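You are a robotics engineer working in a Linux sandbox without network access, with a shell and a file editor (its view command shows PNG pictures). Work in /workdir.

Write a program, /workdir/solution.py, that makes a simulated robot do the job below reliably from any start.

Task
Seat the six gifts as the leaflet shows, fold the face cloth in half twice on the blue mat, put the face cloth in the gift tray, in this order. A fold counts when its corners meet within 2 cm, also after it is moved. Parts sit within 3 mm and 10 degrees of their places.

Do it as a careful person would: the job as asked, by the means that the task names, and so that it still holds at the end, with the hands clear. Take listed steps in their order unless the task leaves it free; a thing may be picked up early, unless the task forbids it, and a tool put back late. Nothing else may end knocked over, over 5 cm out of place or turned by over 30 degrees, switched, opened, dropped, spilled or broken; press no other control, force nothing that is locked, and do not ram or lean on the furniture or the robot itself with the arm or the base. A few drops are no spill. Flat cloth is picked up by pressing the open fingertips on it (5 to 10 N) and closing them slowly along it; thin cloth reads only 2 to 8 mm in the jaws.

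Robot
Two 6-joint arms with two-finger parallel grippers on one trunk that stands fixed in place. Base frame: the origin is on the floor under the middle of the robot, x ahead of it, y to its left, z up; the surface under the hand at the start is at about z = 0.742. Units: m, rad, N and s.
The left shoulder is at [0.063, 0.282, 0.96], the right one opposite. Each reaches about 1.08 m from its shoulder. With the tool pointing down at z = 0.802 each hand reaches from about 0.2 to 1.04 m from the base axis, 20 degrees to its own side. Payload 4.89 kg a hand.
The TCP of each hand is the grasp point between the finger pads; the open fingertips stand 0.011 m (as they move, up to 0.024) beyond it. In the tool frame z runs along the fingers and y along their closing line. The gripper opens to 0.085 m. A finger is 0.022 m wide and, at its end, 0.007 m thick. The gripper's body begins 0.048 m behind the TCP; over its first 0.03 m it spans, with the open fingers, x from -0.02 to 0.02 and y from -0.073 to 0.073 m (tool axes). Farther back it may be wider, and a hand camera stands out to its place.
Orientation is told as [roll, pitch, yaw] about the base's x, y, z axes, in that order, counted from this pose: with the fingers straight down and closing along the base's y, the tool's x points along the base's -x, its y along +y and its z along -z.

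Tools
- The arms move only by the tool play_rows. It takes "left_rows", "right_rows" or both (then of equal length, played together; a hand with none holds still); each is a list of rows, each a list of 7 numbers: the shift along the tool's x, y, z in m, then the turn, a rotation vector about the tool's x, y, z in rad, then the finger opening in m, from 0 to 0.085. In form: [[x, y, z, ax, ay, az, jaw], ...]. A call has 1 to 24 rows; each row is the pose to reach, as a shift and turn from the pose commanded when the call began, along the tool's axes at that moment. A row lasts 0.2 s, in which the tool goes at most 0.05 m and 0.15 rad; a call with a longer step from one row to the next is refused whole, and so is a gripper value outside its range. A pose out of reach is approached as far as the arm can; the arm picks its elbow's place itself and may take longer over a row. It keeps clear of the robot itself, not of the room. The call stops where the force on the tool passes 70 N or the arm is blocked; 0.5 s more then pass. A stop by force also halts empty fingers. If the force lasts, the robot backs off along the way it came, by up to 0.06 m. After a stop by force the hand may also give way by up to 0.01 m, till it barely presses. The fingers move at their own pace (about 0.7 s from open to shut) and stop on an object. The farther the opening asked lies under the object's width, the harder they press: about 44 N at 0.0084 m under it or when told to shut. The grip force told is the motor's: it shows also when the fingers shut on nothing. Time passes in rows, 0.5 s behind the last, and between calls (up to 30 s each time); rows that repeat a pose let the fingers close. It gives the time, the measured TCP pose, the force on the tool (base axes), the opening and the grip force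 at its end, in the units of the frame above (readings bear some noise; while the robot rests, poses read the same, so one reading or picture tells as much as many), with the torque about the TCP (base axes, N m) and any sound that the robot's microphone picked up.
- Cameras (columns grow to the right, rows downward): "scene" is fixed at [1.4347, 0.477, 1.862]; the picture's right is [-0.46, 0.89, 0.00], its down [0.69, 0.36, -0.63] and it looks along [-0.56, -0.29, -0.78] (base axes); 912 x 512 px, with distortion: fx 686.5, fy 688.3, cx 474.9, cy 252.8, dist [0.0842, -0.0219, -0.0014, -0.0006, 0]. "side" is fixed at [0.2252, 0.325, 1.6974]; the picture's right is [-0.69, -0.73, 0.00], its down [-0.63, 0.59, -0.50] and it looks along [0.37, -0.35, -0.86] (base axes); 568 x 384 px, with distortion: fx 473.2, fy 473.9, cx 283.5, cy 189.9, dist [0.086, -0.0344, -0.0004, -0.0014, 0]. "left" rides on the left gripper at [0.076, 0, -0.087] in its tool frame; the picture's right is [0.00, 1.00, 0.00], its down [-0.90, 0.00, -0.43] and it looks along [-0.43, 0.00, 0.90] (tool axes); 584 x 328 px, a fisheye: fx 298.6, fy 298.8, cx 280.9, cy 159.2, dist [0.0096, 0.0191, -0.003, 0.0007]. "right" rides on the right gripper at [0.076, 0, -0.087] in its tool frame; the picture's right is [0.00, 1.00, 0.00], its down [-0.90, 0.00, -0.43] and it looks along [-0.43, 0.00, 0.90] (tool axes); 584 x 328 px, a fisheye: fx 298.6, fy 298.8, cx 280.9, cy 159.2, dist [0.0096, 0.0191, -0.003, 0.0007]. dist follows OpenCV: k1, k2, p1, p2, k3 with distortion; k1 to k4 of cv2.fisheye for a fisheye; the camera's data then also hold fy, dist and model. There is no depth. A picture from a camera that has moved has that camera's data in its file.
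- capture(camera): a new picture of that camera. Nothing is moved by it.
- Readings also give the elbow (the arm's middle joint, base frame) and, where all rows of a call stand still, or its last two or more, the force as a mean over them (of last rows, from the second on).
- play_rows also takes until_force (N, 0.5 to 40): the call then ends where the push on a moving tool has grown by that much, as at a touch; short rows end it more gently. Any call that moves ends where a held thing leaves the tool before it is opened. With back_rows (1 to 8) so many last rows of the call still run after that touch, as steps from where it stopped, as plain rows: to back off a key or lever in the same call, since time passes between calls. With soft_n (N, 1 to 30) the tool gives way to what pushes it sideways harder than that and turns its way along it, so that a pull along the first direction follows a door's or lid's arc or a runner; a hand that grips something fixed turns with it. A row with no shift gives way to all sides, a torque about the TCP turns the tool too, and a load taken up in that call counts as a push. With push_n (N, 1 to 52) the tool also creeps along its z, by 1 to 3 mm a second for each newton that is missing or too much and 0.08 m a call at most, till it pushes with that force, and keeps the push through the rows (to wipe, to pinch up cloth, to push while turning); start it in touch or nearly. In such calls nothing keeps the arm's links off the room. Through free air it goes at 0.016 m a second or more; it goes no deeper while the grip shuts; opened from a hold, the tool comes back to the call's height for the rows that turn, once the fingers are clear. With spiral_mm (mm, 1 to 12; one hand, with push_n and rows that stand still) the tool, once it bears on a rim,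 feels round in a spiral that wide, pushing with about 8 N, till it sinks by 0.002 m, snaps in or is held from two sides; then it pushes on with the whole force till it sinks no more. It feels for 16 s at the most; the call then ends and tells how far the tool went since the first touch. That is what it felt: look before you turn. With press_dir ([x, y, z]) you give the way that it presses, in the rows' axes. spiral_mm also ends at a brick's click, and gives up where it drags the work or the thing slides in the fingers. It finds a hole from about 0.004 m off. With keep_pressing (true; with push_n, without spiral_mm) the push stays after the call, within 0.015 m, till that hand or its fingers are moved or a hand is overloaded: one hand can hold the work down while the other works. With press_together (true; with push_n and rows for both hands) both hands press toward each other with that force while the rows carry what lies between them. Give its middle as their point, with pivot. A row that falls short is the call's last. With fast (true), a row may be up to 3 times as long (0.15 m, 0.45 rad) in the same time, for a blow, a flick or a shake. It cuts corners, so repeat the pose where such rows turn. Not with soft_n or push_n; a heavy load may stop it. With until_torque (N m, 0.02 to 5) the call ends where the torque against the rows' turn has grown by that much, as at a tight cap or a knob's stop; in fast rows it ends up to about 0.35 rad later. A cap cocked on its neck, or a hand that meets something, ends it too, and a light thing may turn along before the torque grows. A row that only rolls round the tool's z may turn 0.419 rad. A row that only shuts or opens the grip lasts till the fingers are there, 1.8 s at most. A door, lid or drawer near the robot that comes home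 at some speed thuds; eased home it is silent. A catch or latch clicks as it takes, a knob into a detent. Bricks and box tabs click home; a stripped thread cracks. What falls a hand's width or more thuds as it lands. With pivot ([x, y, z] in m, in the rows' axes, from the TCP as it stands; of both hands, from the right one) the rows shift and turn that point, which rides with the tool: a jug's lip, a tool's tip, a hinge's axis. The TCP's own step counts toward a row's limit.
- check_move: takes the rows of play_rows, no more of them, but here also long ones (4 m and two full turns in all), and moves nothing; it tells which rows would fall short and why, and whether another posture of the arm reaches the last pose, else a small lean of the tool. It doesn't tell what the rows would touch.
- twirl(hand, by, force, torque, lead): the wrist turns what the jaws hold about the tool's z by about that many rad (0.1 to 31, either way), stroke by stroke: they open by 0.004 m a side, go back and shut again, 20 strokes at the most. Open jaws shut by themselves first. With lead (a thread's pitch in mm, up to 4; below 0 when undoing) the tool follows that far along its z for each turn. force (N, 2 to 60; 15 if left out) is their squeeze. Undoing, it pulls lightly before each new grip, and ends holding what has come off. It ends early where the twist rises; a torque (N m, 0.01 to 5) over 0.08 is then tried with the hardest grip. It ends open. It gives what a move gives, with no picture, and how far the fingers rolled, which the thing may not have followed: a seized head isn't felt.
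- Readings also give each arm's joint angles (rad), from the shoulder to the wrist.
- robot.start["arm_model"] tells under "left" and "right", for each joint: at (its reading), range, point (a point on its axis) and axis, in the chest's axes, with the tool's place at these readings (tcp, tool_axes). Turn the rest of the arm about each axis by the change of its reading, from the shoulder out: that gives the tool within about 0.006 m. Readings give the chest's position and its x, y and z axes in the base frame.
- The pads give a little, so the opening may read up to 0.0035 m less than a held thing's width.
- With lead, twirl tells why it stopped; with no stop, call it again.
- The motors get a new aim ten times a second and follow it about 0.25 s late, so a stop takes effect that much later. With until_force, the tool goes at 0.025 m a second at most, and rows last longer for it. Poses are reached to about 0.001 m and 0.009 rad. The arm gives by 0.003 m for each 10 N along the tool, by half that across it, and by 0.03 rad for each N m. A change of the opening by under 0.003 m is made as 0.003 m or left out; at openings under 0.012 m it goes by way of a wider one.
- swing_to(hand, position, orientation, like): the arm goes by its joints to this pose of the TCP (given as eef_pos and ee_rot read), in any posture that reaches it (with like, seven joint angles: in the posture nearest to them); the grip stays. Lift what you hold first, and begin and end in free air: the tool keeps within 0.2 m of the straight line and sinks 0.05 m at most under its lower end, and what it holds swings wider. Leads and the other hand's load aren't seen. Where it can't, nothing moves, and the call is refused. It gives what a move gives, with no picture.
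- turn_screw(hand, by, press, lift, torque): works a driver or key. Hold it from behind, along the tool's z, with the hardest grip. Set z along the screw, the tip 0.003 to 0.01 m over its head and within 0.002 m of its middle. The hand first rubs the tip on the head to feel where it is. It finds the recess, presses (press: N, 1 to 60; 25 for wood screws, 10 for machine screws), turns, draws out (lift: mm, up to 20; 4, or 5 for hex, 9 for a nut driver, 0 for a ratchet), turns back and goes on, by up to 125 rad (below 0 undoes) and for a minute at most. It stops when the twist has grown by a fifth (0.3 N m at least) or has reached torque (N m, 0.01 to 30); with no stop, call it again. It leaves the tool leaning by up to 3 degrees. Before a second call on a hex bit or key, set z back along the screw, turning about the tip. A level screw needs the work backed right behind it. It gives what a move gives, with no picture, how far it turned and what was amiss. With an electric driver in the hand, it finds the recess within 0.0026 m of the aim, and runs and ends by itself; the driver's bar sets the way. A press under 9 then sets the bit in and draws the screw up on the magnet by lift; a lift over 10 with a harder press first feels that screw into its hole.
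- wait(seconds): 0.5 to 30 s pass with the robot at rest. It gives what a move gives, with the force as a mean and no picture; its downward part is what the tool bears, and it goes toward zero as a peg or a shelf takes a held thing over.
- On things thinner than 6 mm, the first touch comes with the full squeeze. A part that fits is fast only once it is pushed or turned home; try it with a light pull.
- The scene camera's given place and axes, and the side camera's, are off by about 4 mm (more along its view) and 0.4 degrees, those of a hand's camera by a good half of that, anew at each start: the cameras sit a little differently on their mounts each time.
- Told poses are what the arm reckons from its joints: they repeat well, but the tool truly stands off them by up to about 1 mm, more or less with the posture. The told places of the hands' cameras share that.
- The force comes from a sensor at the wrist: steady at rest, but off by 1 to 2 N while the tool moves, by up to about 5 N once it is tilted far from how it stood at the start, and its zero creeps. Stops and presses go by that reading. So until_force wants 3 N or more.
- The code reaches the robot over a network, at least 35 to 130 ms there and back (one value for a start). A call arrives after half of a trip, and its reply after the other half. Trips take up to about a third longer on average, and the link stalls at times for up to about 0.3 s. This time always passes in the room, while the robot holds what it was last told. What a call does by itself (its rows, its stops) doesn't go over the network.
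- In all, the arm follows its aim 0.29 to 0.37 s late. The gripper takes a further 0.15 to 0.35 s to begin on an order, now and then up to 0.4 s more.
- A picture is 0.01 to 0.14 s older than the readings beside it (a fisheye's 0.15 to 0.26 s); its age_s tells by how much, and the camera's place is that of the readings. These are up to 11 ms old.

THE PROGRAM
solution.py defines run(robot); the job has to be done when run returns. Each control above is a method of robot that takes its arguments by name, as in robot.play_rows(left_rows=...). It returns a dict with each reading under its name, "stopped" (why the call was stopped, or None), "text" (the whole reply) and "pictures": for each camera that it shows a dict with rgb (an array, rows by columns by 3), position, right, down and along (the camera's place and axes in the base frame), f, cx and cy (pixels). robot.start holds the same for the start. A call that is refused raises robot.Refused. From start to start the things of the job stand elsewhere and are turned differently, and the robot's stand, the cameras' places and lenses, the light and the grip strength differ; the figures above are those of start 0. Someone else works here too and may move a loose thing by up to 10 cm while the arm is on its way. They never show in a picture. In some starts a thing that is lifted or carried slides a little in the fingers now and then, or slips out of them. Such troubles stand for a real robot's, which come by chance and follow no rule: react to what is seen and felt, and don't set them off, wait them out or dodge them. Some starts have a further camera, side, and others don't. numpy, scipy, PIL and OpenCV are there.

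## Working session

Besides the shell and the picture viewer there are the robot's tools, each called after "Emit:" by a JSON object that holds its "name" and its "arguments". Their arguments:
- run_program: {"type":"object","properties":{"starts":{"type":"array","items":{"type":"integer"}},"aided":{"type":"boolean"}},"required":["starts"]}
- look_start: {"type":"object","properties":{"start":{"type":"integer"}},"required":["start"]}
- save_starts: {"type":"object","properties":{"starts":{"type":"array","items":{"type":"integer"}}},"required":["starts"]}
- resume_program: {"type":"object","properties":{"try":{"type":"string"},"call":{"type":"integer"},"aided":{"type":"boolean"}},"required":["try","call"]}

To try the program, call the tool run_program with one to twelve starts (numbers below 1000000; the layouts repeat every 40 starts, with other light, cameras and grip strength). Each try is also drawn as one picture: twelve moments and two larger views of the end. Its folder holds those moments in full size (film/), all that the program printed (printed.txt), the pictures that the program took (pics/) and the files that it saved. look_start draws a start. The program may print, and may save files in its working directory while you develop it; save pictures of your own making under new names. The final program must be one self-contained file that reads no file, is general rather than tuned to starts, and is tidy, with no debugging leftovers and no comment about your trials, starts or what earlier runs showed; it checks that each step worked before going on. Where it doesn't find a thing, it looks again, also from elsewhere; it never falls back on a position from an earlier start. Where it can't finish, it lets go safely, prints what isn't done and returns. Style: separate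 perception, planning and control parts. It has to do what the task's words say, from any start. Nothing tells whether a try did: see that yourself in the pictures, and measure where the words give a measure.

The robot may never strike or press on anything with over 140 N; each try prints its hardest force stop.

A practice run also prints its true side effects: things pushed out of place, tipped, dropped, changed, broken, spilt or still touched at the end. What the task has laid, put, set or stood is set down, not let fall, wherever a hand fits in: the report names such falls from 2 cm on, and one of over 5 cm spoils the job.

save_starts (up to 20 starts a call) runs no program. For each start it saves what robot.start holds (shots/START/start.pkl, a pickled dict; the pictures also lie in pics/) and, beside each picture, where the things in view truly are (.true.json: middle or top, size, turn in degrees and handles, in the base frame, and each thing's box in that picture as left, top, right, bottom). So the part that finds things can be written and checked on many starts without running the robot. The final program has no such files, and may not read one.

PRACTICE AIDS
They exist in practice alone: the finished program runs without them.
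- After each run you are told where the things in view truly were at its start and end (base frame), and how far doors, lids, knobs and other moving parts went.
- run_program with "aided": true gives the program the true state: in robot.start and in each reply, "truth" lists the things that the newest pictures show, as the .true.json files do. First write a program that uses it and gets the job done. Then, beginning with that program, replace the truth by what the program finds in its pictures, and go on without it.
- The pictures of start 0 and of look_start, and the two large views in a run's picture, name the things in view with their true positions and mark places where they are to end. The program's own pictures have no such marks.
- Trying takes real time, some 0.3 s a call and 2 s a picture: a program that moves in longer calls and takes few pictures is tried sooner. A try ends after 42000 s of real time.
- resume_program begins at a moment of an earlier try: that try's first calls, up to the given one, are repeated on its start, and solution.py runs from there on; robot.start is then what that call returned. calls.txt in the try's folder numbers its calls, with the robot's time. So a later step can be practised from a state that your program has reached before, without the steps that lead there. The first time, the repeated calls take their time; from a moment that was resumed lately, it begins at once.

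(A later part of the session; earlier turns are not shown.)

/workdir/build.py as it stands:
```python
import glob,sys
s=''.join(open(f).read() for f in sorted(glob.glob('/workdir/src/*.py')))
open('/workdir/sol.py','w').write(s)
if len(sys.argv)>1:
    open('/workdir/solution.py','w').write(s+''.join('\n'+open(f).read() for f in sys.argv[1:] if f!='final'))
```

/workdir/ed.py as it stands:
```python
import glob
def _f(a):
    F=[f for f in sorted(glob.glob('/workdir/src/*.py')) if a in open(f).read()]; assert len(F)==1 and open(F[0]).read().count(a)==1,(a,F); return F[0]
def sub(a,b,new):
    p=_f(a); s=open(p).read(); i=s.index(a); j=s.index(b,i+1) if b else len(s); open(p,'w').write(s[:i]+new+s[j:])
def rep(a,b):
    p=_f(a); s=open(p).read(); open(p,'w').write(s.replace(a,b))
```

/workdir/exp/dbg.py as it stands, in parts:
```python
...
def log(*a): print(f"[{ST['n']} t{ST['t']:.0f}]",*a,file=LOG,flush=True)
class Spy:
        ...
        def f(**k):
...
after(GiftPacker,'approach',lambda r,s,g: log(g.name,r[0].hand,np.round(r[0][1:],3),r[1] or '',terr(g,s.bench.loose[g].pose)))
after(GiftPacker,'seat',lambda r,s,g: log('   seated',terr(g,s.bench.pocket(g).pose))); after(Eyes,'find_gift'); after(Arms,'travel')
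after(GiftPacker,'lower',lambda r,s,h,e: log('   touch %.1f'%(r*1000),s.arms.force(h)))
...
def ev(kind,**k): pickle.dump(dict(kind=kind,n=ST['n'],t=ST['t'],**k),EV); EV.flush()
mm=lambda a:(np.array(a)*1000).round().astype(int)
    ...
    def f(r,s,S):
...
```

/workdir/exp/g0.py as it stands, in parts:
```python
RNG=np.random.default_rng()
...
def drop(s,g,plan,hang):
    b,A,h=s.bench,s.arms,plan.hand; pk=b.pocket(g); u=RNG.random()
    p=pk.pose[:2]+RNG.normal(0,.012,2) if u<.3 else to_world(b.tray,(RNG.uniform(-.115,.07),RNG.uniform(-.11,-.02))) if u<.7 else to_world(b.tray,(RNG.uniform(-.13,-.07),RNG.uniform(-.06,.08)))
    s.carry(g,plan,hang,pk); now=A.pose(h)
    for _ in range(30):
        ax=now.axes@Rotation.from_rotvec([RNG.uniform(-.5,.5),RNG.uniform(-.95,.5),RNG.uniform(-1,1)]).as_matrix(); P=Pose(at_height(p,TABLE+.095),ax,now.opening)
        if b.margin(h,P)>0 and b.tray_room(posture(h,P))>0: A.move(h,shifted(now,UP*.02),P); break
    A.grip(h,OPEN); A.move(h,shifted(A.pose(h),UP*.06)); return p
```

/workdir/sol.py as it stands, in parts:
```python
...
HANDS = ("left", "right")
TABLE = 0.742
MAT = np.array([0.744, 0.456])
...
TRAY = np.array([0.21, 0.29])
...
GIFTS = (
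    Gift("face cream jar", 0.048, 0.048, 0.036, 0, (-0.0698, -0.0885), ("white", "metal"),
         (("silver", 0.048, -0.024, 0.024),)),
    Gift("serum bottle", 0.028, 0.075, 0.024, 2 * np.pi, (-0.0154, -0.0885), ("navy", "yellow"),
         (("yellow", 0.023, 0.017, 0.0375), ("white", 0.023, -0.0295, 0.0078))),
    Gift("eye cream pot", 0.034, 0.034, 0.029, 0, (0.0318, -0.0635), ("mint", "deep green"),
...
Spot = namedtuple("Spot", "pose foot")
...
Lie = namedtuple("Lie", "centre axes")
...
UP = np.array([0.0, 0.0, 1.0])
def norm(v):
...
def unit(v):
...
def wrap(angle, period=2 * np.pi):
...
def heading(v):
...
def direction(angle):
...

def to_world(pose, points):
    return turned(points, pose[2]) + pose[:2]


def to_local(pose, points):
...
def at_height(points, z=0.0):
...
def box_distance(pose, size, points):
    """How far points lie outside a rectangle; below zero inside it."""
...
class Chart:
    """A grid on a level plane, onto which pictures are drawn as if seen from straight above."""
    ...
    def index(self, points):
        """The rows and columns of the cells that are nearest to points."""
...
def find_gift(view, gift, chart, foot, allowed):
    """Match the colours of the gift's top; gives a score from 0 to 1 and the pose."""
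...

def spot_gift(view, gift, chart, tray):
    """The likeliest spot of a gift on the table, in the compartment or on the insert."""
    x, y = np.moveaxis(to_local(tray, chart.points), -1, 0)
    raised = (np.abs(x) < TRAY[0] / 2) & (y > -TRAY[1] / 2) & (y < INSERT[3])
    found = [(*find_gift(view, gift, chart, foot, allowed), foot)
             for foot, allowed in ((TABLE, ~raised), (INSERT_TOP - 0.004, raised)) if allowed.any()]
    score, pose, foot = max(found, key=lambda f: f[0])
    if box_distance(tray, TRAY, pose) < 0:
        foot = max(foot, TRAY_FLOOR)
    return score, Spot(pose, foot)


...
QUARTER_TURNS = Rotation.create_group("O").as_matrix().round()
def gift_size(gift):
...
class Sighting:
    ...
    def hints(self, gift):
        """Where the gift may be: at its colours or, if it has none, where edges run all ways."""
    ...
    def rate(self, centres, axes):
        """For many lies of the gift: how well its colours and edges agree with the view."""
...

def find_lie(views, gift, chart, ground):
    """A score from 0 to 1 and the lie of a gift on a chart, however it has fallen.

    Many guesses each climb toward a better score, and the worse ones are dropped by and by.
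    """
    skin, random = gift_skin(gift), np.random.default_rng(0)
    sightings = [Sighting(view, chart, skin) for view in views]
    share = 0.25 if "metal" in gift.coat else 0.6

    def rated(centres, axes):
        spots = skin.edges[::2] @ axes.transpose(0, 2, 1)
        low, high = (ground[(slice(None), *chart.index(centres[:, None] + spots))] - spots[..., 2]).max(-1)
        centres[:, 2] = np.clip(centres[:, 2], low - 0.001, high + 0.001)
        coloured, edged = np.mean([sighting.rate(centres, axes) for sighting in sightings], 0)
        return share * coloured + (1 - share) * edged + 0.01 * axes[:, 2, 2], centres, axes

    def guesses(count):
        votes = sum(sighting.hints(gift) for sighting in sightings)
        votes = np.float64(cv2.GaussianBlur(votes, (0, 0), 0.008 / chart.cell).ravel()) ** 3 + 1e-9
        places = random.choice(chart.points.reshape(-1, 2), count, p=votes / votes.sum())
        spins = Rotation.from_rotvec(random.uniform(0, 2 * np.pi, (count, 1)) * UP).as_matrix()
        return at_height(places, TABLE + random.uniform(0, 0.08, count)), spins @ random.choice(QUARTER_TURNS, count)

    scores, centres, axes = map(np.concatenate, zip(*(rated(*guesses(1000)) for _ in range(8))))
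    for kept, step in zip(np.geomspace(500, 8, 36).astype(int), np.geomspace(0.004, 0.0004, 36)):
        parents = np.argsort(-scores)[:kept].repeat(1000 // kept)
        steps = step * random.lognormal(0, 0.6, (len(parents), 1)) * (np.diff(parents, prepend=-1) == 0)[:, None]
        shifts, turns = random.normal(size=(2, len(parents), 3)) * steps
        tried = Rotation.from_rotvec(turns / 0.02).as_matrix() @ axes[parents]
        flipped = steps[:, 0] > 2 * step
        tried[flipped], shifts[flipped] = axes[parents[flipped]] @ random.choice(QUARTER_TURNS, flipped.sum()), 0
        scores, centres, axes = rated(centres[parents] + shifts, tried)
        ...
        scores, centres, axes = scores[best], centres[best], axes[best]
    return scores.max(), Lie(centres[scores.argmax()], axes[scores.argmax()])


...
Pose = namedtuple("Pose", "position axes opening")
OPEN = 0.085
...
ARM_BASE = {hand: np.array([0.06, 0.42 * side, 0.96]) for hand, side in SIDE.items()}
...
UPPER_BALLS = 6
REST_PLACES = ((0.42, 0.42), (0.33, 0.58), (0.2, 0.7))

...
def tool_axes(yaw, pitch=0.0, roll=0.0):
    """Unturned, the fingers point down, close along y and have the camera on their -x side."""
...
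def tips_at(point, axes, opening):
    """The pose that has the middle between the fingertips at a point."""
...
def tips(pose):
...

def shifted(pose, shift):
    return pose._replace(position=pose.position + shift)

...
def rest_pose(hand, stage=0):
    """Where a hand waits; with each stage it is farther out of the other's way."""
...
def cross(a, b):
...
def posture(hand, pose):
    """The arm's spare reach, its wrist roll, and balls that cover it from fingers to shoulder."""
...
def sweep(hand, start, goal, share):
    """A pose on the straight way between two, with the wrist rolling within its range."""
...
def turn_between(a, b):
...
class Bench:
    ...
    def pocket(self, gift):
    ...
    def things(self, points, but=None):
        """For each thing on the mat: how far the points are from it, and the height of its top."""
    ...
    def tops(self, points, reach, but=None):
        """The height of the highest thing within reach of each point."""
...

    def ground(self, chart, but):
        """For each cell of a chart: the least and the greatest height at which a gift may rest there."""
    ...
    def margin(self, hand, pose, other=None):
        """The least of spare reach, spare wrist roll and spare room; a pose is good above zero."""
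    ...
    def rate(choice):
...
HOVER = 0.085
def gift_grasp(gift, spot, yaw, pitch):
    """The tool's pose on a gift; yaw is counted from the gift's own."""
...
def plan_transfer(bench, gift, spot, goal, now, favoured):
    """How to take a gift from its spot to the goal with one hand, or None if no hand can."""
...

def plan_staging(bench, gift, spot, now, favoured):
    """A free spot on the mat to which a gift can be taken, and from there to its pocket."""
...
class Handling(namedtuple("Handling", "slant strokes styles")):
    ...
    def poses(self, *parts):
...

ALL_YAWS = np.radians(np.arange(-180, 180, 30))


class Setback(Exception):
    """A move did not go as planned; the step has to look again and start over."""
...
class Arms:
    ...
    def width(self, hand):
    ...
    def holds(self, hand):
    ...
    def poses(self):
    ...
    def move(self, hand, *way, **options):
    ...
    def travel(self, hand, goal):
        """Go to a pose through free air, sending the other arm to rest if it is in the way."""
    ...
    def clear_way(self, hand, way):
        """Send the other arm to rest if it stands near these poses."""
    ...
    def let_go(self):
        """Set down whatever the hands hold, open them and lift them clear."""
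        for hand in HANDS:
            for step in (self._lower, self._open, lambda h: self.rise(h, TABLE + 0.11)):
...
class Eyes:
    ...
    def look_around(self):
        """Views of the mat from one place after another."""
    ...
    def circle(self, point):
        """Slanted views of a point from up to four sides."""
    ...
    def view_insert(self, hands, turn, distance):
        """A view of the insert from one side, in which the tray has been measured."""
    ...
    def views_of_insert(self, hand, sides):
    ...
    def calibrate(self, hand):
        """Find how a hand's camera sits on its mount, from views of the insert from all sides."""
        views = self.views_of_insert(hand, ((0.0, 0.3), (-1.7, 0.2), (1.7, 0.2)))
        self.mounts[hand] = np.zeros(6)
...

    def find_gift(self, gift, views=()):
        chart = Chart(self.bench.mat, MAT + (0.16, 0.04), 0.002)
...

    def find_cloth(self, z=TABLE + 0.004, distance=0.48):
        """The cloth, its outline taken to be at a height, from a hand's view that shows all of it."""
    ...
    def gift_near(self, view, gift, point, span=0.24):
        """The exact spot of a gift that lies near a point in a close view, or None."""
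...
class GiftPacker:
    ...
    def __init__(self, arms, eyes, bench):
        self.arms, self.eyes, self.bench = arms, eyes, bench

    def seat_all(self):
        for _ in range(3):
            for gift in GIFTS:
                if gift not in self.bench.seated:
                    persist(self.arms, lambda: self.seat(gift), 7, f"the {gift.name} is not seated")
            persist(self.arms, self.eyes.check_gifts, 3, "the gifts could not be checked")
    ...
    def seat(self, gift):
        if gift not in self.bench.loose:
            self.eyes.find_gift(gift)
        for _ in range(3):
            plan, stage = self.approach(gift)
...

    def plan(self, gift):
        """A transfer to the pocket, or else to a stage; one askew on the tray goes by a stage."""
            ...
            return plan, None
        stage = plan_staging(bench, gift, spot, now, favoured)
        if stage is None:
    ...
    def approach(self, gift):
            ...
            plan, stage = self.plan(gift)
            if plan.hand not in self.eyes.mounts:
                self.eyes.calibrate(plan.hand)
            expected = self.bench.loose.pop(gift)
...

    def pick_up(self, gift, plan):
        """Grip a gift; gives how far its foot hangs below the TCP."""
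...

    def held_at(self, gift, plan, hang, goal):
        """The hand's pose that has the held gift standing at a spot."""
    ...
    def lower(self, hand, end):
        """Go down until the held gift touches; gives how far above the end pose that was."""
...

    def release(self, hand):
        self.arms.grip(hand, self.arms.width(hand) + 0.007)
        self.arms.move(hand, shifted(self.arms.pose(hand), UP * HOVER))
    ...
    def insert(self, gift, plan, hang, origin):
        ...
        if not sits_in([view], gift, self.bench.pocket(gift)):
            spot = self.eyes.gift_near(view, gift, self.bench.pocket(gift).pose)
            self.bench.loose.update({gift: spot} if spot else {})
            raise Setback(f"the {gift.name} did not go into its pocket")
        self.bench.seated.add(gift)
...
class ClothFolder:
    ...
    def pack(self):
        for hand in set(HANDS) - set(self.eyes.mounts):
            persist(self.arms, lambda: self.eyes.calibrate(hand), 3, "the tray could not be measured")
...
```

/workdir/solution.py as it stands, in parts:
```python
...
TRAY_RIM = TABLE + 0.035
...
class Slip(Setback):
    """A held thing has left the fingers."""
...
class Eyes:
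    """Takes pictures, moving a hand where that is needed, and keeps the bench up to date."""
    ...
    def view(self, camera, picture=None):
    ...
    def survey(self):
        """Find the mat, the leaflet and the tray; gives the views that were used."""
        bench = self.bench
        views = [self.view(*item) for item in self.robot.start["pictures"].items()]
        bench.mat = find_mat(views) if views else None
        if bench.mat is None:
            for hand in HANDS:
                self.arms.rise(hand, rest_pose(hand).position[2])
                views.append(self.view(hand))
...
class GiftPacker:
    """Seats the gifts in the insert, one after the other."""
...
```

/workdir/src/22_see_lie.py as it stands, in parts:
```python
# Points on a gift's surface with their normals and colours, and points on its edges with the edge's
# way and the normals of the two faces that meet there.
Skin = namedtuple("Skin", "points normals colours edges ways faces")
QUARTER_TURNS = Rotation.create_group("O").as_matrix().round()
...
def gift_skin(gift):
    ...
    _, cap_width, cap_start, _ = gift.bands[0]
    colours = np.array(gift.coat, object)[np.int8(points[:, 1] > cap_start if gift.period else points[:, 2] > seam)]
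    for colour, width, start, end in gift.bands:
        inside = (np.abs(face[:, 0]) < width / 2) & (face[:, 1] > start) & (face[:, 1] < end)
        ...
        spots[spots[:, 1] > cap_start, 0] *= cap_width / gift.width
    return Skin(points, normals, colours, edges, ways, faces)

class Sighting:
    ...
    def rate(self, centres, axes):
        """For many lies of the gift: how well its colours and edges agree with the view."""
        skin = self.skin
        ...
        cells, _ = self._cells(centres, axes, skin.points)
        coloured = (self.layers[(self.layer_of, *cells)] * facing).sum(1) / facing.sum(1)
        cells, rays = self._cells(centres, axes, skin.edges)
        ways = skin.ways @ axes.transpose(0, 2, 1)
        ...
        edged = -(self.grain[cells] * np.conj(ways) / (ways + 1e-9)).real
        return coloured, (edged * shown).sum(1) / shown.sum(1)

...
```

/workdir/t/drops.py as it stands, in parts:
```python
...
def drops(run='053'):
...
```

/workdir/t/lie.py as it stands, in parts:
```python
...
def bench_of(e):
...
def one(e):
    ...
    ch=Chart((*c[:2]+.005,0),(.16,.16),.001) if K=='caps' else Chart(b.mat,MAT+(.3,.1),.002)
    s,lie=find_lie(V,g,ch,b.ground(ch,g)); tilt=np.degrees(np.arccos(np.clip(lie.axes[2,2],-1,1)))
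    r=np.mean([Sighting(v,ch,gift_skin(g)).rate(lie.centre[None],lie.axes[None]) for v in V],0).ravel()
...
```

View /workdir/v/m0.png

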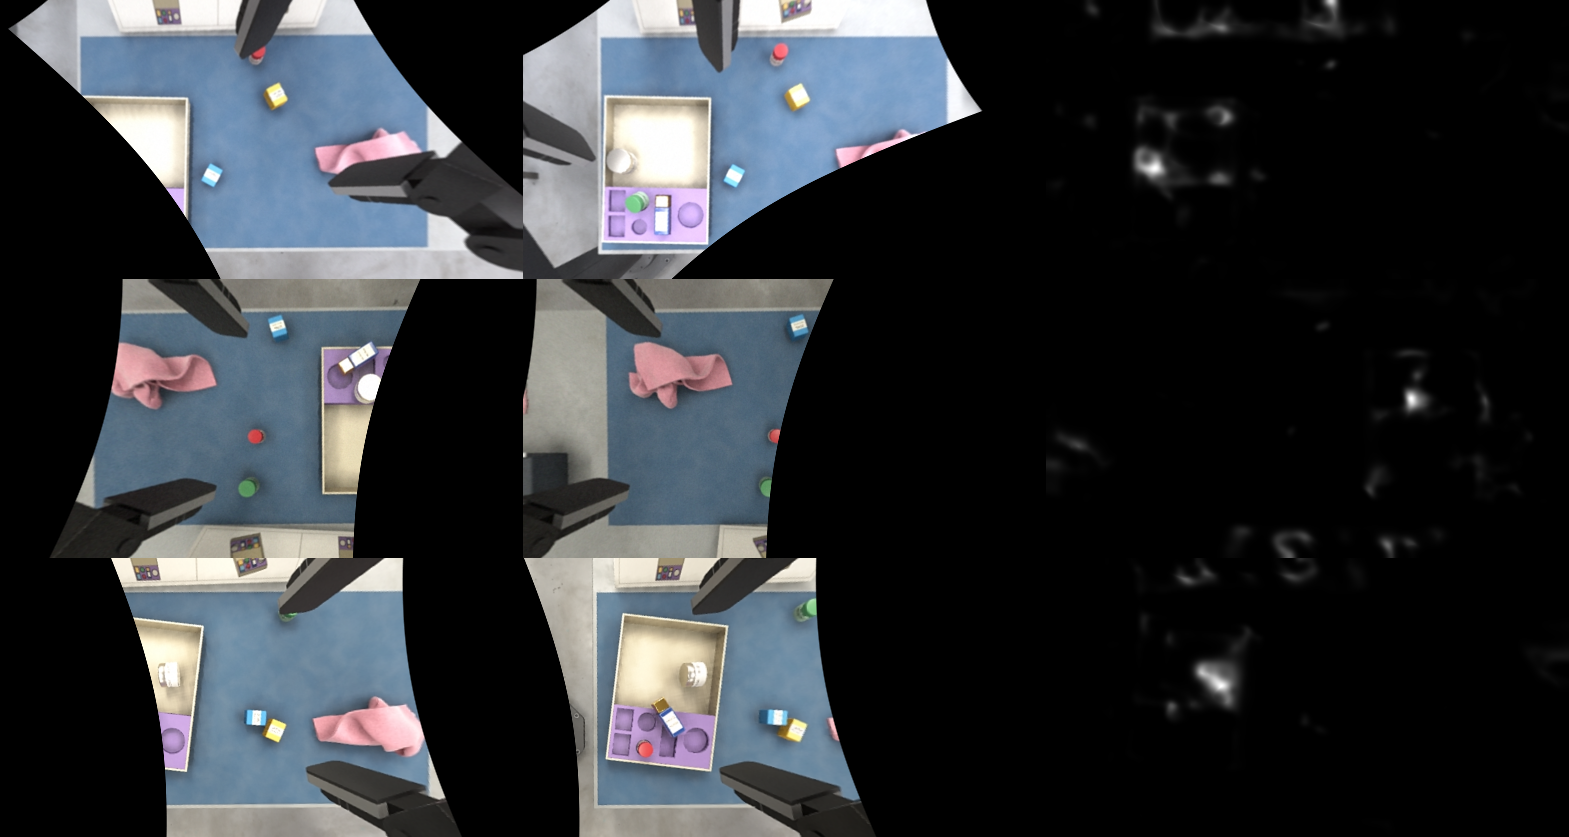

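```bash
cd /workdir && python - <<'E'
from ed import *
sub('''    share = 0.25 if "metal"''','''    scores, centres, axes = map(np.concatenate''','''    votes = ndimage.gaussian_filter(sum(sighting.hints(gift) for sighting in sightings), 0.008 / chart.cell)
    votes = np.float64(votes + 1e-6) / (votes.max() + 1e-6)

    def rated(centres, axes):
        spots = skin.edges[::2] @ axes.transpose(0, 2, 1)
        low, high = (ground[(slice(None), *chart.index(centres[:, None] + spots))] - spots[..., 2]).max(-1)
        centres[:, 2] = np.clip(centres[:, 2], low - 0.001, high + 0.001)
        coloured, edged = np.mean([sighting.rate(centres, axes) for sighting in sightings], 0)
        if "metal" in gift.coat:
            scores = (0.25 * coloured + 0.75 * edged) * np.minimum(1.1 * votes[chart.index(centres)], 1)
        else:
            scores = 0.6 * coloured + 0.4 * edged
        return scores + 0.01 * axes[:, 2, 2], centres, axes

    def guesses(count):
        places = random.choice(chart.points.reshape(-1, 2), count, p=votes.ravel() ** 3 / (votes ** 3).sum())
        spins = spin(random.uniform(0, 2 * np.pi, count))
        return at_height(places, TABLE + random.uniform(0, 0.08, count)), spins @ random.choice(QUARTER_TURNS, count)

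''')
rep('''Lie(centres[scores.argmax()], axes[scores.argmax()])
''','''Lie(centres[scores.argmax()], levelled(gift, axes[scores.argmax()]))


def levelled(gift, axes):
    """A gift's axes, made level if it about rests on a face; a round gift's x axis is always level."""
    if not gift.period:
        axes = axes @ spin(heading(axes[2]) + np.pi / 2)
    k = np.abs(axes[2]).argmax()
    tilt = np.cross(axes[:, k] * np.sign(axes[2, k]), UP)
    return Rotation.from_rotvec(tilt).as_matrix() @ axes if norm(tilt) < 0.1 else axes
''')
rep('''def to_world(pose''','''def spin(angle):
    """The matrix, or matrices, of a turn about the vertical."""
    return Rotation.from_rotvec(np.multiply.outer(angle, UP)).as_matrix()


def to_world(pose''')
sub('def spot_gift(',None,'''def spot_gift(view, gift, chart, tray):
    """A score from 0 to 1 and the likeliest spot of a gift that stands on the table."""
    score, pose = find_gift(view, gift, chart, TABLE, box_distance(tray, TRAY, chart.points) > 0)
    return score, Spot(pose, TABLE)


''')
sub('def plan_staging(',None,'''def free_places(bench, gift, room):
    """Points on the mat with this much room around the gift, those best within both arms' reach first."""
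    points = Chart(bench.mat, MAT - 0.1, 0.04).points.reshape(-1, 2)
    points = points[bench.tops(points, gift.length / 2 + room, gift) == TABLE]
    return points[np.argsort(np.max([norm(points - ARM_BASE[hand][:2]) for hand in HANDS], 0))]


def plan_staging(bench, gift, spot, now, favoured):
    """A free spot on the mat to which a gift can be taken, and from there to its pocket."""
    for point in free_places(bench, gift, 0.03)[:24:3]:
        for turn in (0.0, 0.8, -0.8, 1.6, -1.6):
            stage = Spot(np.array([*point, spot.pose[2] + turn]), TABLE)
            if (plan_transfer(bench, gift, spot, stage, now, favoured)
                    and plan_transfer(bench, gift, stage, bench.pocket(gift), now, favoured)):
                return stage
    return None


def carry_way(bench, gift, hand, start, end, hang):
    """A way to above the end pose that keeps the hand and the gift's foot, hang below the TCP, just clear."""
    count = max(norm(end.position - start.position) / 0.03, turn_between(start, end) / 0.3)
    way, z = [], start.position[2]
    for pose in sweep(hand, start, end, np.linspace(0, 1, 2 + int(count))):
        _, _, centres, radii = posture(hand, pose)
        lacking = bench.tops(centres, radii + 0.02, gift) + radii - centres[:, 2]
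        z = max(z, bench.tops(tips(pose)[None], gift.length / 2 + 0.045, gift)[0] + hang + 0.014,
                pose.position[2] + lacking[4:].max() + 0.005)
        way.append(Pose(at_height(pose.position, z), pose.axes, start.opening))
    return way


# A grip on a gift as it lies: the tool's pose, and the opening with which it comes. Set down from it
# at the pitch, the gift is so high and has its top up (1), to the side (0) or down (-1).
Regrip = namedtuple("Regrip", "hand grasp opening pitch height upright")
REGRIP_PITCHES = np.radians(np.arange(-30, 61, 15))


def regrips(gift, lie):
    """The grips on a gift as it lies, each with a score and the room that it needs."""
    spins = spin(np.radians(np.arange(0, 1 if gift.period else 90, 15)))
    for twist, quarter, pitch in itertools.product(spins, QUARTER_TURNS, REGRIP_PITCHES):
        tool, size = tool_axes(0.0, pitch), gift_size(gift) @ np.abs(quarter)
        axes = lie.axes @ twist @ quarter @ tool
        if axes[2, 2] > -0.45 or abs(axes[2, 1]) > 0.6:
            continue
        across_round = not gift.period and abs(axes[:, 0] @ lie.axes[:, 2]) > 0.8
        deepest = min(0.005, 0.034 - np.abs(tool[:, 2]) @ size / 2)
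        for short, (spread, room) in itertools.product((0.0, 0.003) if across_round else (0.0, 0.003, 0.009),
                                                       ((0.02, 0.002), (0.012, 0.0015), (0.007, 0.0))):
            grasp = tips_at(lie.centre + axes @ (0.003, 0.0, deepest - short), axes, size[1])
            score = 3 * quarter[2, 2] + 80 * (spread - short) - 0.3 * axes[2, 2] - abs(axes[2, 1]) - 10 * size[1]
            yield score, room, Regrip(None, grasp, min(OPEN, size[1] + spread), pitch, size[2], quarter[2, 2])


def way_out(pose):
    """The steepest way along which the fingers leave what stands between them."""
    return unit(UP - pose.axes[2, 1] * pose.axes[:, 1])


def plan_regrip(bench, gift, lie, chance=float):
    """The grip that brings a gift nearest to standing upright, varied by chance; or None."""
    hands = sorted(HANDS, key=lambda hand: norm(ARM_BASE[hand] - lie.centre))
    for _, room, grip in sorted(regrips(gift, lie), key=lambda rated: chance() - rated[0]):
        opened = grip.grasp._replace(opening=grip.opening)
        if min(bench.clearance(finger_points(pose), 0.0, gift) for pose in (grip.grasp, opened)) < room:
            continue
        for hand in hands:
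            if bench.hand_fits(hand, opened, gift):
                return grip._replace(hand=hand)
    return None


def standing_spot(lie):
    return Spot(np.array([*lie.centre[:2], heading(lie.axes[:, 0])]), TABLE)


def plan_setting_down(bench, gift, lie, grip, now):
    """The tool's pose and the gift's lie at a free place from which the gift can be taken further."""
    places = np.vstack([free_places(bench, gift, room)[:18:3] for room in (0.09, 0.04)])
    tools = sorted((tool_axes(yaw, grip.pitch) for yaw in ALL_YAWS), key=lambda axes: -np.sum(axes * grip.grasp.axes))
    for place, axes in itertools.product(places, tools):
        turn = axes @ grip.grasp.axes.T
        after = Lie(at_height(place, TABLE + grip.height / 2), turn @ lie.axes)
        end = Pose(after.centre + turn @ (grip.grasp.position - lie.centre), axes, grip.opening)
        if not bench.hand_fits(grip.hand, end, gift):
            continue
        way = carry_way(bench, gift, grip.hand, grip.grasp, end, norm(gift_size(gift)) / 2 + 0.025)
        if min(bench.margin(grip.hand, pose) for pose in way) < 0:
            continue
        if grip.upright > 0:
            further = plan_transfer(bench, gift, standing_spot(after), bench.pocket(gift), now, ())
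        else:
            further = plan_regrip(bench, gift, after)
            further = further and further.upright > grip.upright
        if further:
            return way, end, after
    return None


def plan_coaxing(bench, gift, lie, chance):
    """A hand, the pose of its shut fingers on a gift that no grip reaches, and a shift into the open."""
    half = np.abs(lie.axes[2]) @ gift_size(gift) / 2

    def room(shift):
        points = lie.centre[:2] + np.outer((0.3, 0.6, 1.0), shift)
        return chance() / 100 + np.min([np.full(3, 0.08), -box_distance(bench.mat, MAT, points)] + [
            gaps for gaps, top in bench.things(points, gift) if top > lie.centre[2] - half + 0.006], 0).mean()

    for pitch, yaw, hand in itertools.product((0.0, 0.3, -0.3, 0.6), ALL_YAWS, HANDS):
        pose = tips_at(lie.centre + UP * half, tool_axes(yaw, pitch), 0.0)
        if bench.clearance(finger_points(pose), 0.0, gift) > 0 and bench.hand_fits(hand, pose, gift):
            return hand, pose, at_height(max(0.03 * direction(ALL_YAWS), key=room))
    return None


''')
rep('''ALL_YAWS = np.radians(np.arange(-180, 180, 30))

''','')
rep('''REST_PLACES = (''','''ALL_YAWS = np.radians(np.arange(-180, 180, 30))
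REST_PLACES = (''')
rep('''def shifted(pose''','''def finger_points(pose):
    """Points on the ends and the backs of both fingers."""
    points = [(x, side * (pose.opening / 2 + y), z) for x in (-0.011, 0, 0.011) for side in (1, -1)
              for y, z in ((0, 0), (0.007, 0), (0.011, -0.02))]
    return tips(pose) + np.array(points) @ pose.axes.T


def shifted(pose''')
rep('''    def ground(self''','''    def clearance(self, centres, radii, but):
        """How far balls stay from the table and the things on it."""
        gaps = [np.maximum(gaps, centres[:, 2] - top) for gaps, top in self.things(centres[:, :2], but)]
        return (np.min(gaps + [centres[:, 2] - TABLE], 0) - radii).min()

    def hand_fits(self, hand, pose, but):
        """Whether a hand reaches a pose from above with nothing but its fingers near the things."""
        _, _, centres, radii = posture(hand, pose)
        return (all(self.margin(hand, shifted(pose, out * way_out(pose))) > 0 for out in (0, HOVER))
                and self.clearance(centres[2:], radii[2:], but) > 0.002)

    def ground(self''')
# control
sub('''    def find_gift(self, gift''','''    def find_cloth(''','''    def find_gifts(self, views):
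        """Note where the gifts stand, as far as these views or further ones show them."""
        chart, tray = Chart(self.bench.mat, MAT + (0.16, 0.04), 0.002), self.bench.tray
        views, further = list(views), self.look_around()
        for gift in GIFTS:
            found = [spot_gift(view, gift, chart, tray) for view in views]
            while max(score for score, _ in found) < (0.55 if gift.period else 0.72):
                views += itertools.islice(further, 1)
                if len(views) == len(found):
                    break
                found.append(spot_gift(views[-1], gift, chart, tray))
            score, spot = max(found, key=lambda f: f[0])
            if score > 0.3:
                self.bench.loose[gift] = spot

    def likely_places(self, gift):
        """Where a gift may lie, by views of the whole mat; the likeliest place first."""
        views, chart = list(self.look_around()), Chart(self.bench.mat, MAT + (0.3, 0.2), 0.002)
        ground, untried = self.bench.ground(chart, gift), np.ones(chart.points.shape[:2])
        for _ in range(4):
            _, lie = find_lie(views, gift, chart, ground, untried)
            yield lie.centre
            untried *= norm(chart.points - lie.centre[:2]) > 0.04

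    def find_lie(self, gift, places=()):
        """How a gift lies, seen from all sides; it is looked for at the places and then all over."""
        for place in itertools.chain(places, self.likely_places(gift)):
            for _ in range(2):
                views, chart = self.circle(place), Chart((*place[:2], 0.0), (0.16, 0.16), 0.001)
                if len(views) < 2:
                    break
                score, lie = find_lie(views, gift, chart, self.bench.ground(chart, gift),
                                      norm(chart.points - place[:2]) < 0.07)
                if score < 0.42:
                    break
                if norm(lie.centre - place) < 0.03:
                    return lie
                place = lie.centre
        raise Setback(f"the {gift.name} was not found")

''')
rep('def find_lie(views, gift, chart, ground):','def find_lie(views, gift, chart, ground, allowed):')
rep('''    votes = np.float64(votes + 1e-6) / (votes.max() + 1e-6)''','''    votes = np.float64(allowed * votes + 1e-6) / np.max(allowed * votes + 1e-6)''')
rep('return scores + 0.01 * axes[:, 2, 2], centres, axes','return scores * allowed[chart.index(centres)] + 0.01 * axes[:, 2, 2], centres, axes')
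rep('''        views = self.views_of_insert(hand, ((0.0, 0.3), (-1.7''','''        if hand in self.mounts:
            return
        views = self.views_of_insert(hand, ((0.0, 0.3), (-1.7''')
rep('''            if plan.hand not in self.eyes.mounts:
                self.eyes.calibrate(plan.hand)''','''            self.eyes.calibrate(plan.hand)''')
rep('''for hand in set(HANDS) - set(self.eyes.mounts):''','for hand in HANDS:')
rep('''        self.arms, self.eyes, self.bench = arms, eyes, bench

    def seat_all''','''        self.arms, self.eyes, self.bench = arms, eyes, bench
        self.random = np.random.default_rng(0)

    def seat_all''')
rep('self.seat(gift), 7,','self.seat(gift), 10,')
rep('''            self.eyes.find_gift(gift)
        for _ in range(3):''','''            self.recover(gift)
        if gift in self.bench.seated:
            return None
        for _ in range(3):''')
sub('''    def plan(self, gift):''','''        stage = plan_staging(''','''    def recover(self, gift):
        """Find a gift that has gone astray and, unless it is seated, stand it where a hand can take it."""
        bench, places = self.bench, []
        for hand in HANDS:
            self.eyes.calibrate(hand)
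        self.eyes.view_insert(HANDS, 0.0, 0.3)
        for _ in range(6):
            lie = self.eyes.find_lie(gift, places)
            if stands_at(gift, lie, bench.pocket(gift)):
                return bench.seated.add(gift)
            spot = standing_spot(lie)
            if stands_at(gift, lie, spot) and plan_transfer(bench, gift, spot, bench.pocket(gift), self.arms.poses(), ()):
                return bench.loose.update({gift: spot})
            grip = plan_regrip(bench, gift, lie, self.chance)
            setting = grip and plan_setting_down(bench, gift, lie, grip, self.arms.poses())
            places = [self.turn_over(gift, grip, *setting) if setting else self.coax(gift, lie)]
        raise Setback(f"the {gift.name} could not be stood upright")

    def chance(self):
        return self.random.normal(0, 0.1)

    def turn_over(self, gift, grip, way, end, after):
        """Take a gift as it lies and set it down at a free place; gives where it is then."""
        arms, hand = self.arms, grip.hand
        arms.clear_way(hand, [grip.grasp, *way, end])
        arms.travel(hand, shifted(grip.grasp, HOVER * way_out(grip.grasp))._replace(opening=grip.opening))
        self.take(gift, hand, grip.grasp)
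        way = [pose._replace(opening=arms.openings[hand]) for pose in (*way, end)]
        arms.move(hand, *way[:-1], step=0.016, turn=0.1)
        self.lower(hand, way[-1])
        self.release(hand, 0.016)
        return after.centre

    def coax(self, gift, lie):
        """Draw a gift out into the open with the shut fingertips on its top; gives where it is then."""
        plan = plan_coaxing(self.bench, gift, lie, self.chance)
        if plan is None:
            raise Setback(f"no hand reaches the {gift.name}")
        arms, (hand, pose, shift) = self.arms, plan
        arms.clear_way(hand, [pose, shifted(pose, shift)])
        arms.travel(hand, shifted(pose, UP * HOVER))
        self.lower(hand, pose)
        arms.move(hand, shifted(arms.pose(hand), shift), step=0.003, until_force=12)
        arms.move(hand, shifted(arms.pose(hand), UP * HOVER))
        return lie.centre + shift

    def plan(self, gift):
        """A transfer to the pocket, or else to a stage from which the other hand can take over."""
        bench, now, favoured = self.bench, self.arms.poses(), self.eyes.mounts
        spot = bench.loose[gift]
        plan = plan_transfer(bench, gift, spot, bench.pocket(gift), now, favoured)
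        if plan:
            return plan, None
''')
sub('''    def pick_up(self''','''    def held_at(''','''    def take(self, gift, hand, grasp):
        """Go down from above a gift and grip it."""
        arms = self.arms
        spread = grasp._replace(opening=arms.openings[hand])
        arms.clear_way(hand, [spread])
        arms.move(hand, shifted(spread, way_out(grasp) * (0.028 + 0.02 * abs(grasp.axes[2, 0]))))
        if arms.move(hand, spread, step=0.005, until_force=8):
            if norm(arms.pose(hand).position - grasp.position) > 0.003:
                raise Setback("a finger met something")
            arms.move(hand, shifted(arms.pose(hand), UP * 0.002))
        arms.grip(hand, grasp.opening - 0.0055)
        if not arms.holds(hand) or arms.width(hand) > grasp.opening + 0.003:
            raise Setback(f"the {gift.name} is not in the fingers")

    def pick_up(self, gift, plan):
        """Grip a gift that stands upright; gives how far its foot hangs below the TCP."""
        spot = self.bench.loose.pop(gift)
        self.take(gift, plan.hand, gift_grasp(gift, spot, plan.yaw, plan.pitch))
        return self.arms.pose(plan.hand).position[2] - spot.foot

''')
rep('''    def release(self, hand):
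        self.arms.grip(hand, self.arms.width(hand) + 0.007)''','''    def release(self, hand, spread=0.007):
        self.arms.grip(hand, min(OPEN, self.arms.width(hand) + spread))''')
rep('''            spot = self.eyes.gift_near(view, gift, self.bench.pocket(gift).pose)
            self.bench.loose.update({gift: spot} if spot else {})
''','')
rep('''def plan_setting_down(''','''def stands_at(gift, lie, spot):
    twist = wrap(heading(lie.axes[:, 0]) - spot.pose[2], gift.period) if gift.period else 0.0
    return (lie.axes[2, 2] > 0.999 and abs(twist) < 0.15
            and norm(lie.centre - at_height(spot.pose, spot.foot + gift.height / 2)) < 0.005)


def plan_setting_down(''')
rep('''        for gift in GIFTS:
            eyes.find_gift(gift, views)''','''        eyes.find_gifts(views)''')
E
sed -i "s/; after(Eyes,'find_gift')//" exp/dbg.py; sed -i 's/b.ground(ch,g))/b.ground(ch,g),np.ones(ch.points.shape[:2]))/' t/lie.py
python build.py; export OMP_NUM_THREADS=1 OPENBLAS_NUM_THREADS=1; python t/lie.py caps 0; python t/lie.py far 0
cat > t/rg.py <<'E'
from lie import *
def two(e):
    if e['name']=='273:115': e['g']=5
    g=GIFTS[e['g']]; b=bench_of(e); c=np.array(e['true']['centre']); ch=Chart((*c[:2],0),(.16,.16),.001)
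    T=[t for t in e['far'][0][0]['truth'] if t['name']=='gift leaflet']; b.leaflet_sides=(np.sign(to_local(b.mat,T[0]['centre'])[1]),)
    s,lie=find_lie(views(e),g,ch,b.ground(ch,g),np.ones(ch.points.shape[:2])); now={h:rest_pose(h) for h in HANDS}; o='%s %s t%d:'%(e['name'],g.name[:5],e['true']['tilt']); t0=time.time()
    for k in range(5):
        if stands_at(g,lie,b.pocket(g)): o+=' seated'; break
        sp=standing_spot(lie)
        if stands_at(g,lie,sp) and plan_transfer(b,g,sp,b.pocket(g),now,()): o+=' ok'; break
        gr=plan_regrip(b,g,lie); st=gr and plan_setting_down(b,g,lie,gr,now)
        if not st:
            p=plan_coaxing(b,g,lie,float); o+=' coax(%s,%s)'%(bool(gr),p and p[2][:2])
            if not p: break
            lie=lie._replace(centre=lie.centre+p[2]); continue
        o+=' [%s w%.0f+%.0f p%.0f>%.0f r%.0f up%d]'%(gr.hand[0],gr.grasp.opening*1e3,(gr.opening-gr.grasp.opening)*1e3,np.degrees(np.arcsin(gr.grasp.axes[2,0])),np.degrees(gr.pitch),np.degrees(np.arcsin(gr.grasp.axes[2,1])),gr.upright); lie=st[2]
    return o+' %.0fs'%(time.time()-t0)
import multiprocessing as mp
print('\n'.join(mp.Pool(2).map(two,sorted(drops(),key=lambda e:e['g']),1)))
E
python t/rg.py
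```

```text
273:63 face  s 0.45 [0.13 0.47] err [ 0.  0. -1.] tilt 0/0 4s 
276:85 face  s 0.72 [0.38 0.77] err [-2.  0.  0.] tilt 0/0 4s 
281:149 face  s 0.78 [0.54 0.81] err [ 1.  0. -0.] tilt 0/0 4s 
285:84 face  s 0.42 [0.12 0.55] err [ 0.  1. -1.] tilt 90/90 4s 
311:115 face  s 0.75 [0.5  0.77] err [1. 1. 0.] tilt 67/69 4s 
273:63 face  s 0.32 [0.26 0.44] err [186.   8.   7.] tilt 41/0 4s BAD
276:85 face  s 0.38 [0.24 0.37] err [-3. -3.  4.] tilt 7/0 4s 
281:149 face  s 0.50 [0.47 0.4 ] err [ 2. -2.  0.] tilt 11/0 4s 
285:84 face  s 0.53 [0.05 0.57] err [-0. -2. -1.] tilt 90/90 4s 
311:115 face  s 0.47 [0.36 0.47] err [ 224. -283.  -23.] tilt 53/69 4s BADmultiprocessing.pool.RemoteTraceback: 
"""
Traceback (most recent call last):
  File "/workdir/t/rg.py", line 5, in two
    T=[t for t in e['far'][0][0]['truth'] if t['name']=='gift leaflet']; b.leaflet_sides=(np.sign(to_local(b.mat,T[0]['centre'])[1]),)
                                                                                                                 ~^^^
IndexError: list index out of range
"""

The above exception was the direct cause of the following exception:

Traceback (most recent call last):
  File "/workdir/t/rg.py", line 19, in <module>
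    print('\n'.join(mp.Pool(2).map(two,sorted(drops(),key=lambda e:e['g']),1)))
                    ~~~~~~~~~~~~~~^^^^^^^^^^^^^^^^^^^^^^^^^^^^^^^^^^^^^^^^^^^
IndexError: list index out of range
```

```bash
cd /workdir && python - <<'E'
from ed import *
rep('''        ground, untried = self.bench.ground(chart, gift), np.ones(chart.points.shape[:2])
''','''        ground = self.bench.ground(chart, gift)
        untried = self.bench.leaflet_sides[0] * to_local(chart.pose, chart.points)[..., 1] < MAT[1] / 2
''')
E
python build.py; export OMP_NUM_THREADS=1 OPENBLAS_NUM_THREADS=1
sed -i "s/for t in e\['far'\]\[0\]\[0\]\['truth'\] if/for c_,_ in e['far']+e['caps'] for t in c_['truth'] if/" t/rg.py; python t/rg.py
cat > t/fp.py <<'E'
from lie import *
def two(e):
    b=bench_of(e); c=np.array(e['true']['centre']); ch=Chart((*c[:2],0),(.16,.16),.001); V=views(e); o=e['name']
    T=[t for c_,_ in e['caps'] for t in c_['truth']]
    for g in GIFTS:
        s,lie=find_lie(V,g,ch,b.ground(ch,g),norm(ch.points-c[:2])<.07)
        d=min([1]+[norm(lie.centre-t['centre']) for t in T if t['name']==g.name or 'soap' in t['name'] and 'soap' in g.name])
        o+=' %.2f%s'%(s,'*' if d<.005 else '~' if d<.04 else ' ')
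    return o
import multiprocessing as mp
print('\n'.join(mp.Pool(2).map(two,drops(),1)))
E
python t/fp.py
```

```text
273:63 face  t0: ok 0s
276:85 face  t0: [r w48+20 p0>0 r0 up1] ok 0s
281:149 face  t0: [l w48+20 p0>0 r0 up1] ok 0s
285:84 face  t90: [l w48+20 p-30>60 r-0 up1] ok 0s
311:115 face  t69: [l w48+20 p-7>60 r-0 up1] ok 0s
276:35 serum t1: [l w28+20 p0>0 r0 up1] ok 0s
281:88 serum t90: [l w75+10 p60>-30 r0 up1] ok 0s
285:59 serum t0: [l w28+20 p-0>0 r-0 up1] ok 0s
290:84 serum t180: [r w28+20 p-30>60 r-0 up0] [r w28+20 p-30>60 r-0 up1] ok 0s
311:142 serum t180: [l w28+20 p-30>60 r0 up0] [r w28+20 p-30>60 r-0 up1] ok 0s
276:158 eye c t180: [l w34+20 p-30>60 r0 up0] [r w34+20 p-30>60 r0 up1] ok 0s
290:37 eye c t90: [r w34+12 p60>-30 r-0 up1] ok 0s
311:88 eye c t29: [l w34+20 p-1>-30 r-0 up1] ok 0s
273:89 lip b t90: [r w28+12 p-30>60 r0 up1] ok 0s
276:110 lip b t0: [r w28+20 p0>0 r0 up1] ok 0s
311:62 lip b t0: ok 0s
273:115 sea s t0: ok 0s
276:60 honey t0: [r w30+20 p-0>0 r-0 up1] ok 0s
281:35 honey t180: [l w30+20 p-30>60 r0 up0] [l w30+20 p-30>60 r-0 up1] ok 0s
281:61 sea s t2: [l w30+20 p0>0 r-0 up1] ok 0s
285:112 sea s t0: [l w30+20 p-0>0 r-0 up1] ok 0s
290:112 sea s t22: [r w30+20 p4>-15 r-10 up1] ok 0s
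311:36 sea s t90: coax(True,[ 0.   -0.03]) [r w40+12 p-30>60 r0 up1] ok 0s
273:63 0.45* 0.18  0.21~ 0.25  0.17  0.17 
273:89 0.37  0.20  0.21  0.74* 0.42* 0.71*
273:115 0.28  0.35  0.23  0.45  0.82* 0.73*
276:35 0.34  0.61* 0.20  0.57  0.33  0.32 
276:60 0.26  0.30  0.17  0.37  0.85* 0.42*
276:85 0.72* 0.52* 0.18  0.39  0.34  0.27 
276:110 0.48* 0.31~ 0.15  0.82* 0.36  0.20 
276:158 0.60* 0.20  0.57* 0.59* 0.23  0.18 
281:35 0.57* 0.39  0.18  0.47  0.91* 0.78*
281:61 0.27  0.23  0.19  0.38  0.20  0.79*
281:88 0.34  0.71* 0.16  0.37  0.42  0.35~
281:149 0.78* 0.21  0.18  0.41  0.32* 0.65*
285:59 0.23  0.65* 0.19  0.54* 0.37  0.29 
285:84 0.42* 0.14~ 0.15  0.23  0.11  0.13 
285:112 0.27  0.33~ 0.19  0.21  0.45* 0.82*
290:37 0.35  0.17  0.81* 0.52  0.21  0.18 
290:84 0.32  0.82* 0.17  0.36  0.44  0.24 
290:112 0.24  0.22  0.19  0.42  0.43* 0.80*
311:36 0.33  0.69* 0.13  0.54  0.32  0.79*
311:62 0.36  0.47~ 0.16  0.78* 0.20~ 0.71*
311:88 0.25  0.17  0.80* 0.36  0.17  0.17 
311:115 0.75* 0.23  0.79* 0.46  0.26  0.16 
311:142 0.27  0.71* 0.15  0.27  0.30  0.19 
```

```bash
cd /workdir && python - <<'E'
from ed import *
rep('''        """For many lies of the gift: how well its colours and edges agree with the view."""''','''        """For many lies of the gift: how well its colours, that of its lid and its edges agree."""''')
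rep('''        coloured = (self.layers[(self.layer_of, *cells)] * facing).sum(1) / facing.sum(1)
''','''        agreeing = self.layers[(self.layer_of, *cells)] * facing
''')
rep('''        return coloured, (edged * shown)''','''        return agreeing.sum(1) / facing.sum(1), agreeing @ skin.lid / (facing @ skin.lid + 1), (edged * shown)''')
rep('''    colours = np.array(gift.coat, object)[np.int8(points[:, 1] > cap_start if gift.period else points[:, 2] > seam)]
''','''    lid = np.int8(points[:, 1] > cap_start if gift.period else points[:, 2] > seam)
    colours = np.array(gift.coat, object)[lid]
''')
rep('Skin(points, normals, colours, edges','Skin(points, normals, colours, lid, edges')
rep('"points normals colours edges','"points normals colours lid edges')
rep('''with their normals and colours, and points on its edges with the edge's
# way and''','''with their normals, their colours and whether they are on its lid, and
# points on its edges with the edge's way and''')
rep('coloured, edged = np.mean(','coloured, lidded, edged = np.mean(')
rep('0.6 * coloured + 0.4 * edged','0.6 * np.minimum(coloured, 4 * lidded) + 0.4 * edged')
sub('''        for place in itertools.chain(places, self.likely''','''    def find_cloth(''','''        doubtful = [(0.33, None)]
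        for place in itertools.chain(places, self.likely_places(gift)):
            score, lie = self.lie_near(gift, place)
            if score > 0.36 and norm((lie.centre - place)[:2]) > 0.025:
                score, lie = self.lie_near(gift, lie.centre)
            if score > 0.52:
                return lie
            doubtful.append((score, lie))
        _, lie = max(doubtful, key=lambda f: f[0])
        if lie is None:
            raise Setback(f"the {gift.name} was not found")
        return lie

    def lie_near(self, gift, place):
        views, chart = self.circle(place), Chart((*place[:2], 0.0), (0.18, 0.18), 0.001)
        if len(views) < 2:
            return 0.0, None
        return find_lie(views, gift, chart, self.bench.ground(chart, gift), norm(chart.points - place[:2]) < 0.06)

''')
rep('''        bench, places = self.bench, []
        for hand in HANDS:
            self.eyes.calibrate(hand)
        self.eyes.view_insert(HANDS, 0.0, 0.3)
''','''        bench = self.bench
        for hand in HANDS:
            self.eyes.calibrate(hand)
        self.eyes.view_insert(HANDS, 0.0, 0.3)
        places = [at_height(bench.pocket(gift).pose, TRAY_RIM)]
''')
E
cat > exp/g2.py <<'E'
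DROPPED=set(); _ins=GiftPacker.insert
def ins(s,g,plan,hang,origin):
    if g in DROPPED: return _ins(s,g,plan,hang,origin)
    DROPPED.add(g); p=drop(s,g,plan,hang); log('DROP',g.name); raise Slip('dev')
GiftPacker.insert=ins
E
cat >> exp/dbg.py <<'E'
def ln(r,s,g,p):
    T=TR.get('guest soap' if 'soap' in g.name else g.name); c=r[1].centre if r[1] else p
    t=T and min(T,key=lambda t:norm(t['centre']-c)); b=s.bench
    log('  LIE',g.name[:5],'%.2f'%r[0],'at',mm(to_local(b.tray,c)),mm(c[2]-TABLE),'tilt',r[1] and round(np.degrees(np.arccos(np.clip(r[1].axes[2,2],-1,1)))),*(('/',t['tilt'],'err',mm(norm(c-t['centre']))) if t else ()))
    ev('drop',g=GIFTS.index(g),views=(ST.get('n0',0),ST['n1'],ST['n']),true=t,place=p,fit=r[1] and tuple(r[1]),seated=[GIFTS.index(x) for x in b.seated],loose={GIFTS.index(x):tuple(v) for x,v in b.loose.items()})
after(Eyes,'lie_near',ln); _ci=Eyes.circle
def ci(s,p): ST['n1']=ST['n']; return _ci(s,p)
Eyes.circle=ci
after(None,'plan_setting_down',lambda r,b,g,l,gr,now: log('  TURN %s w%.0f+%.0f p%.0f>%.0f r%.0f up%d'%(gr.hand[0],gr.grasp.opening*1e3,(gr.opening-gr.grasp.opening)*1e3,np.degrees(np.arcsin(gr.grasp.axes[2,0])),np.degrees(gr.pitch),np.degrees(np.arcsin(gr.grasp.axes[2,1])),gr.upright),'' if r else 'NO STAGE'))
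after(None,'plan_coaxing',lambda r,*a: log('  COAX',r and mm(r[2]))); after(GiftPacker,'recover')
E
python - <<'E'
s=open('/workdir/exp/g0.py').read()
s=s.replace("RNG.uniform(-.5,.5),RNG.uniform(-.95,.5)","RNG.uniform(-.4,.4),RNG.uniform(-1.05,-.4)")
open('/workdir/exp/g0.py','w').write(s)
E
echo "ClothFolder.pack=lambda s: None" > exp/nocloth.py
python build.py exp/dbg.py exp/g0.py exp/g2.py exp/nocloth.py; export OMP_NUM_THREADS=1; python t/lie.py caps 3; python -m pyflakes solution.py 2>&1 | head
```

```text
273:89 lip b s 0.74 [0.73 0.79 0.73] err [1. 0. 1.] tilt 90/90 4s 
276:110 lip b s 0.82 [0.77 0.9  0.84] err [-1.  0.  1.] tilt 0/0 4s 
311:62 lip b s 0.78 [0.67 0.76 0.9 ] err [1. 1. 1.] tilt 0/0 4s 
python3.13: No module named pyflakes
```

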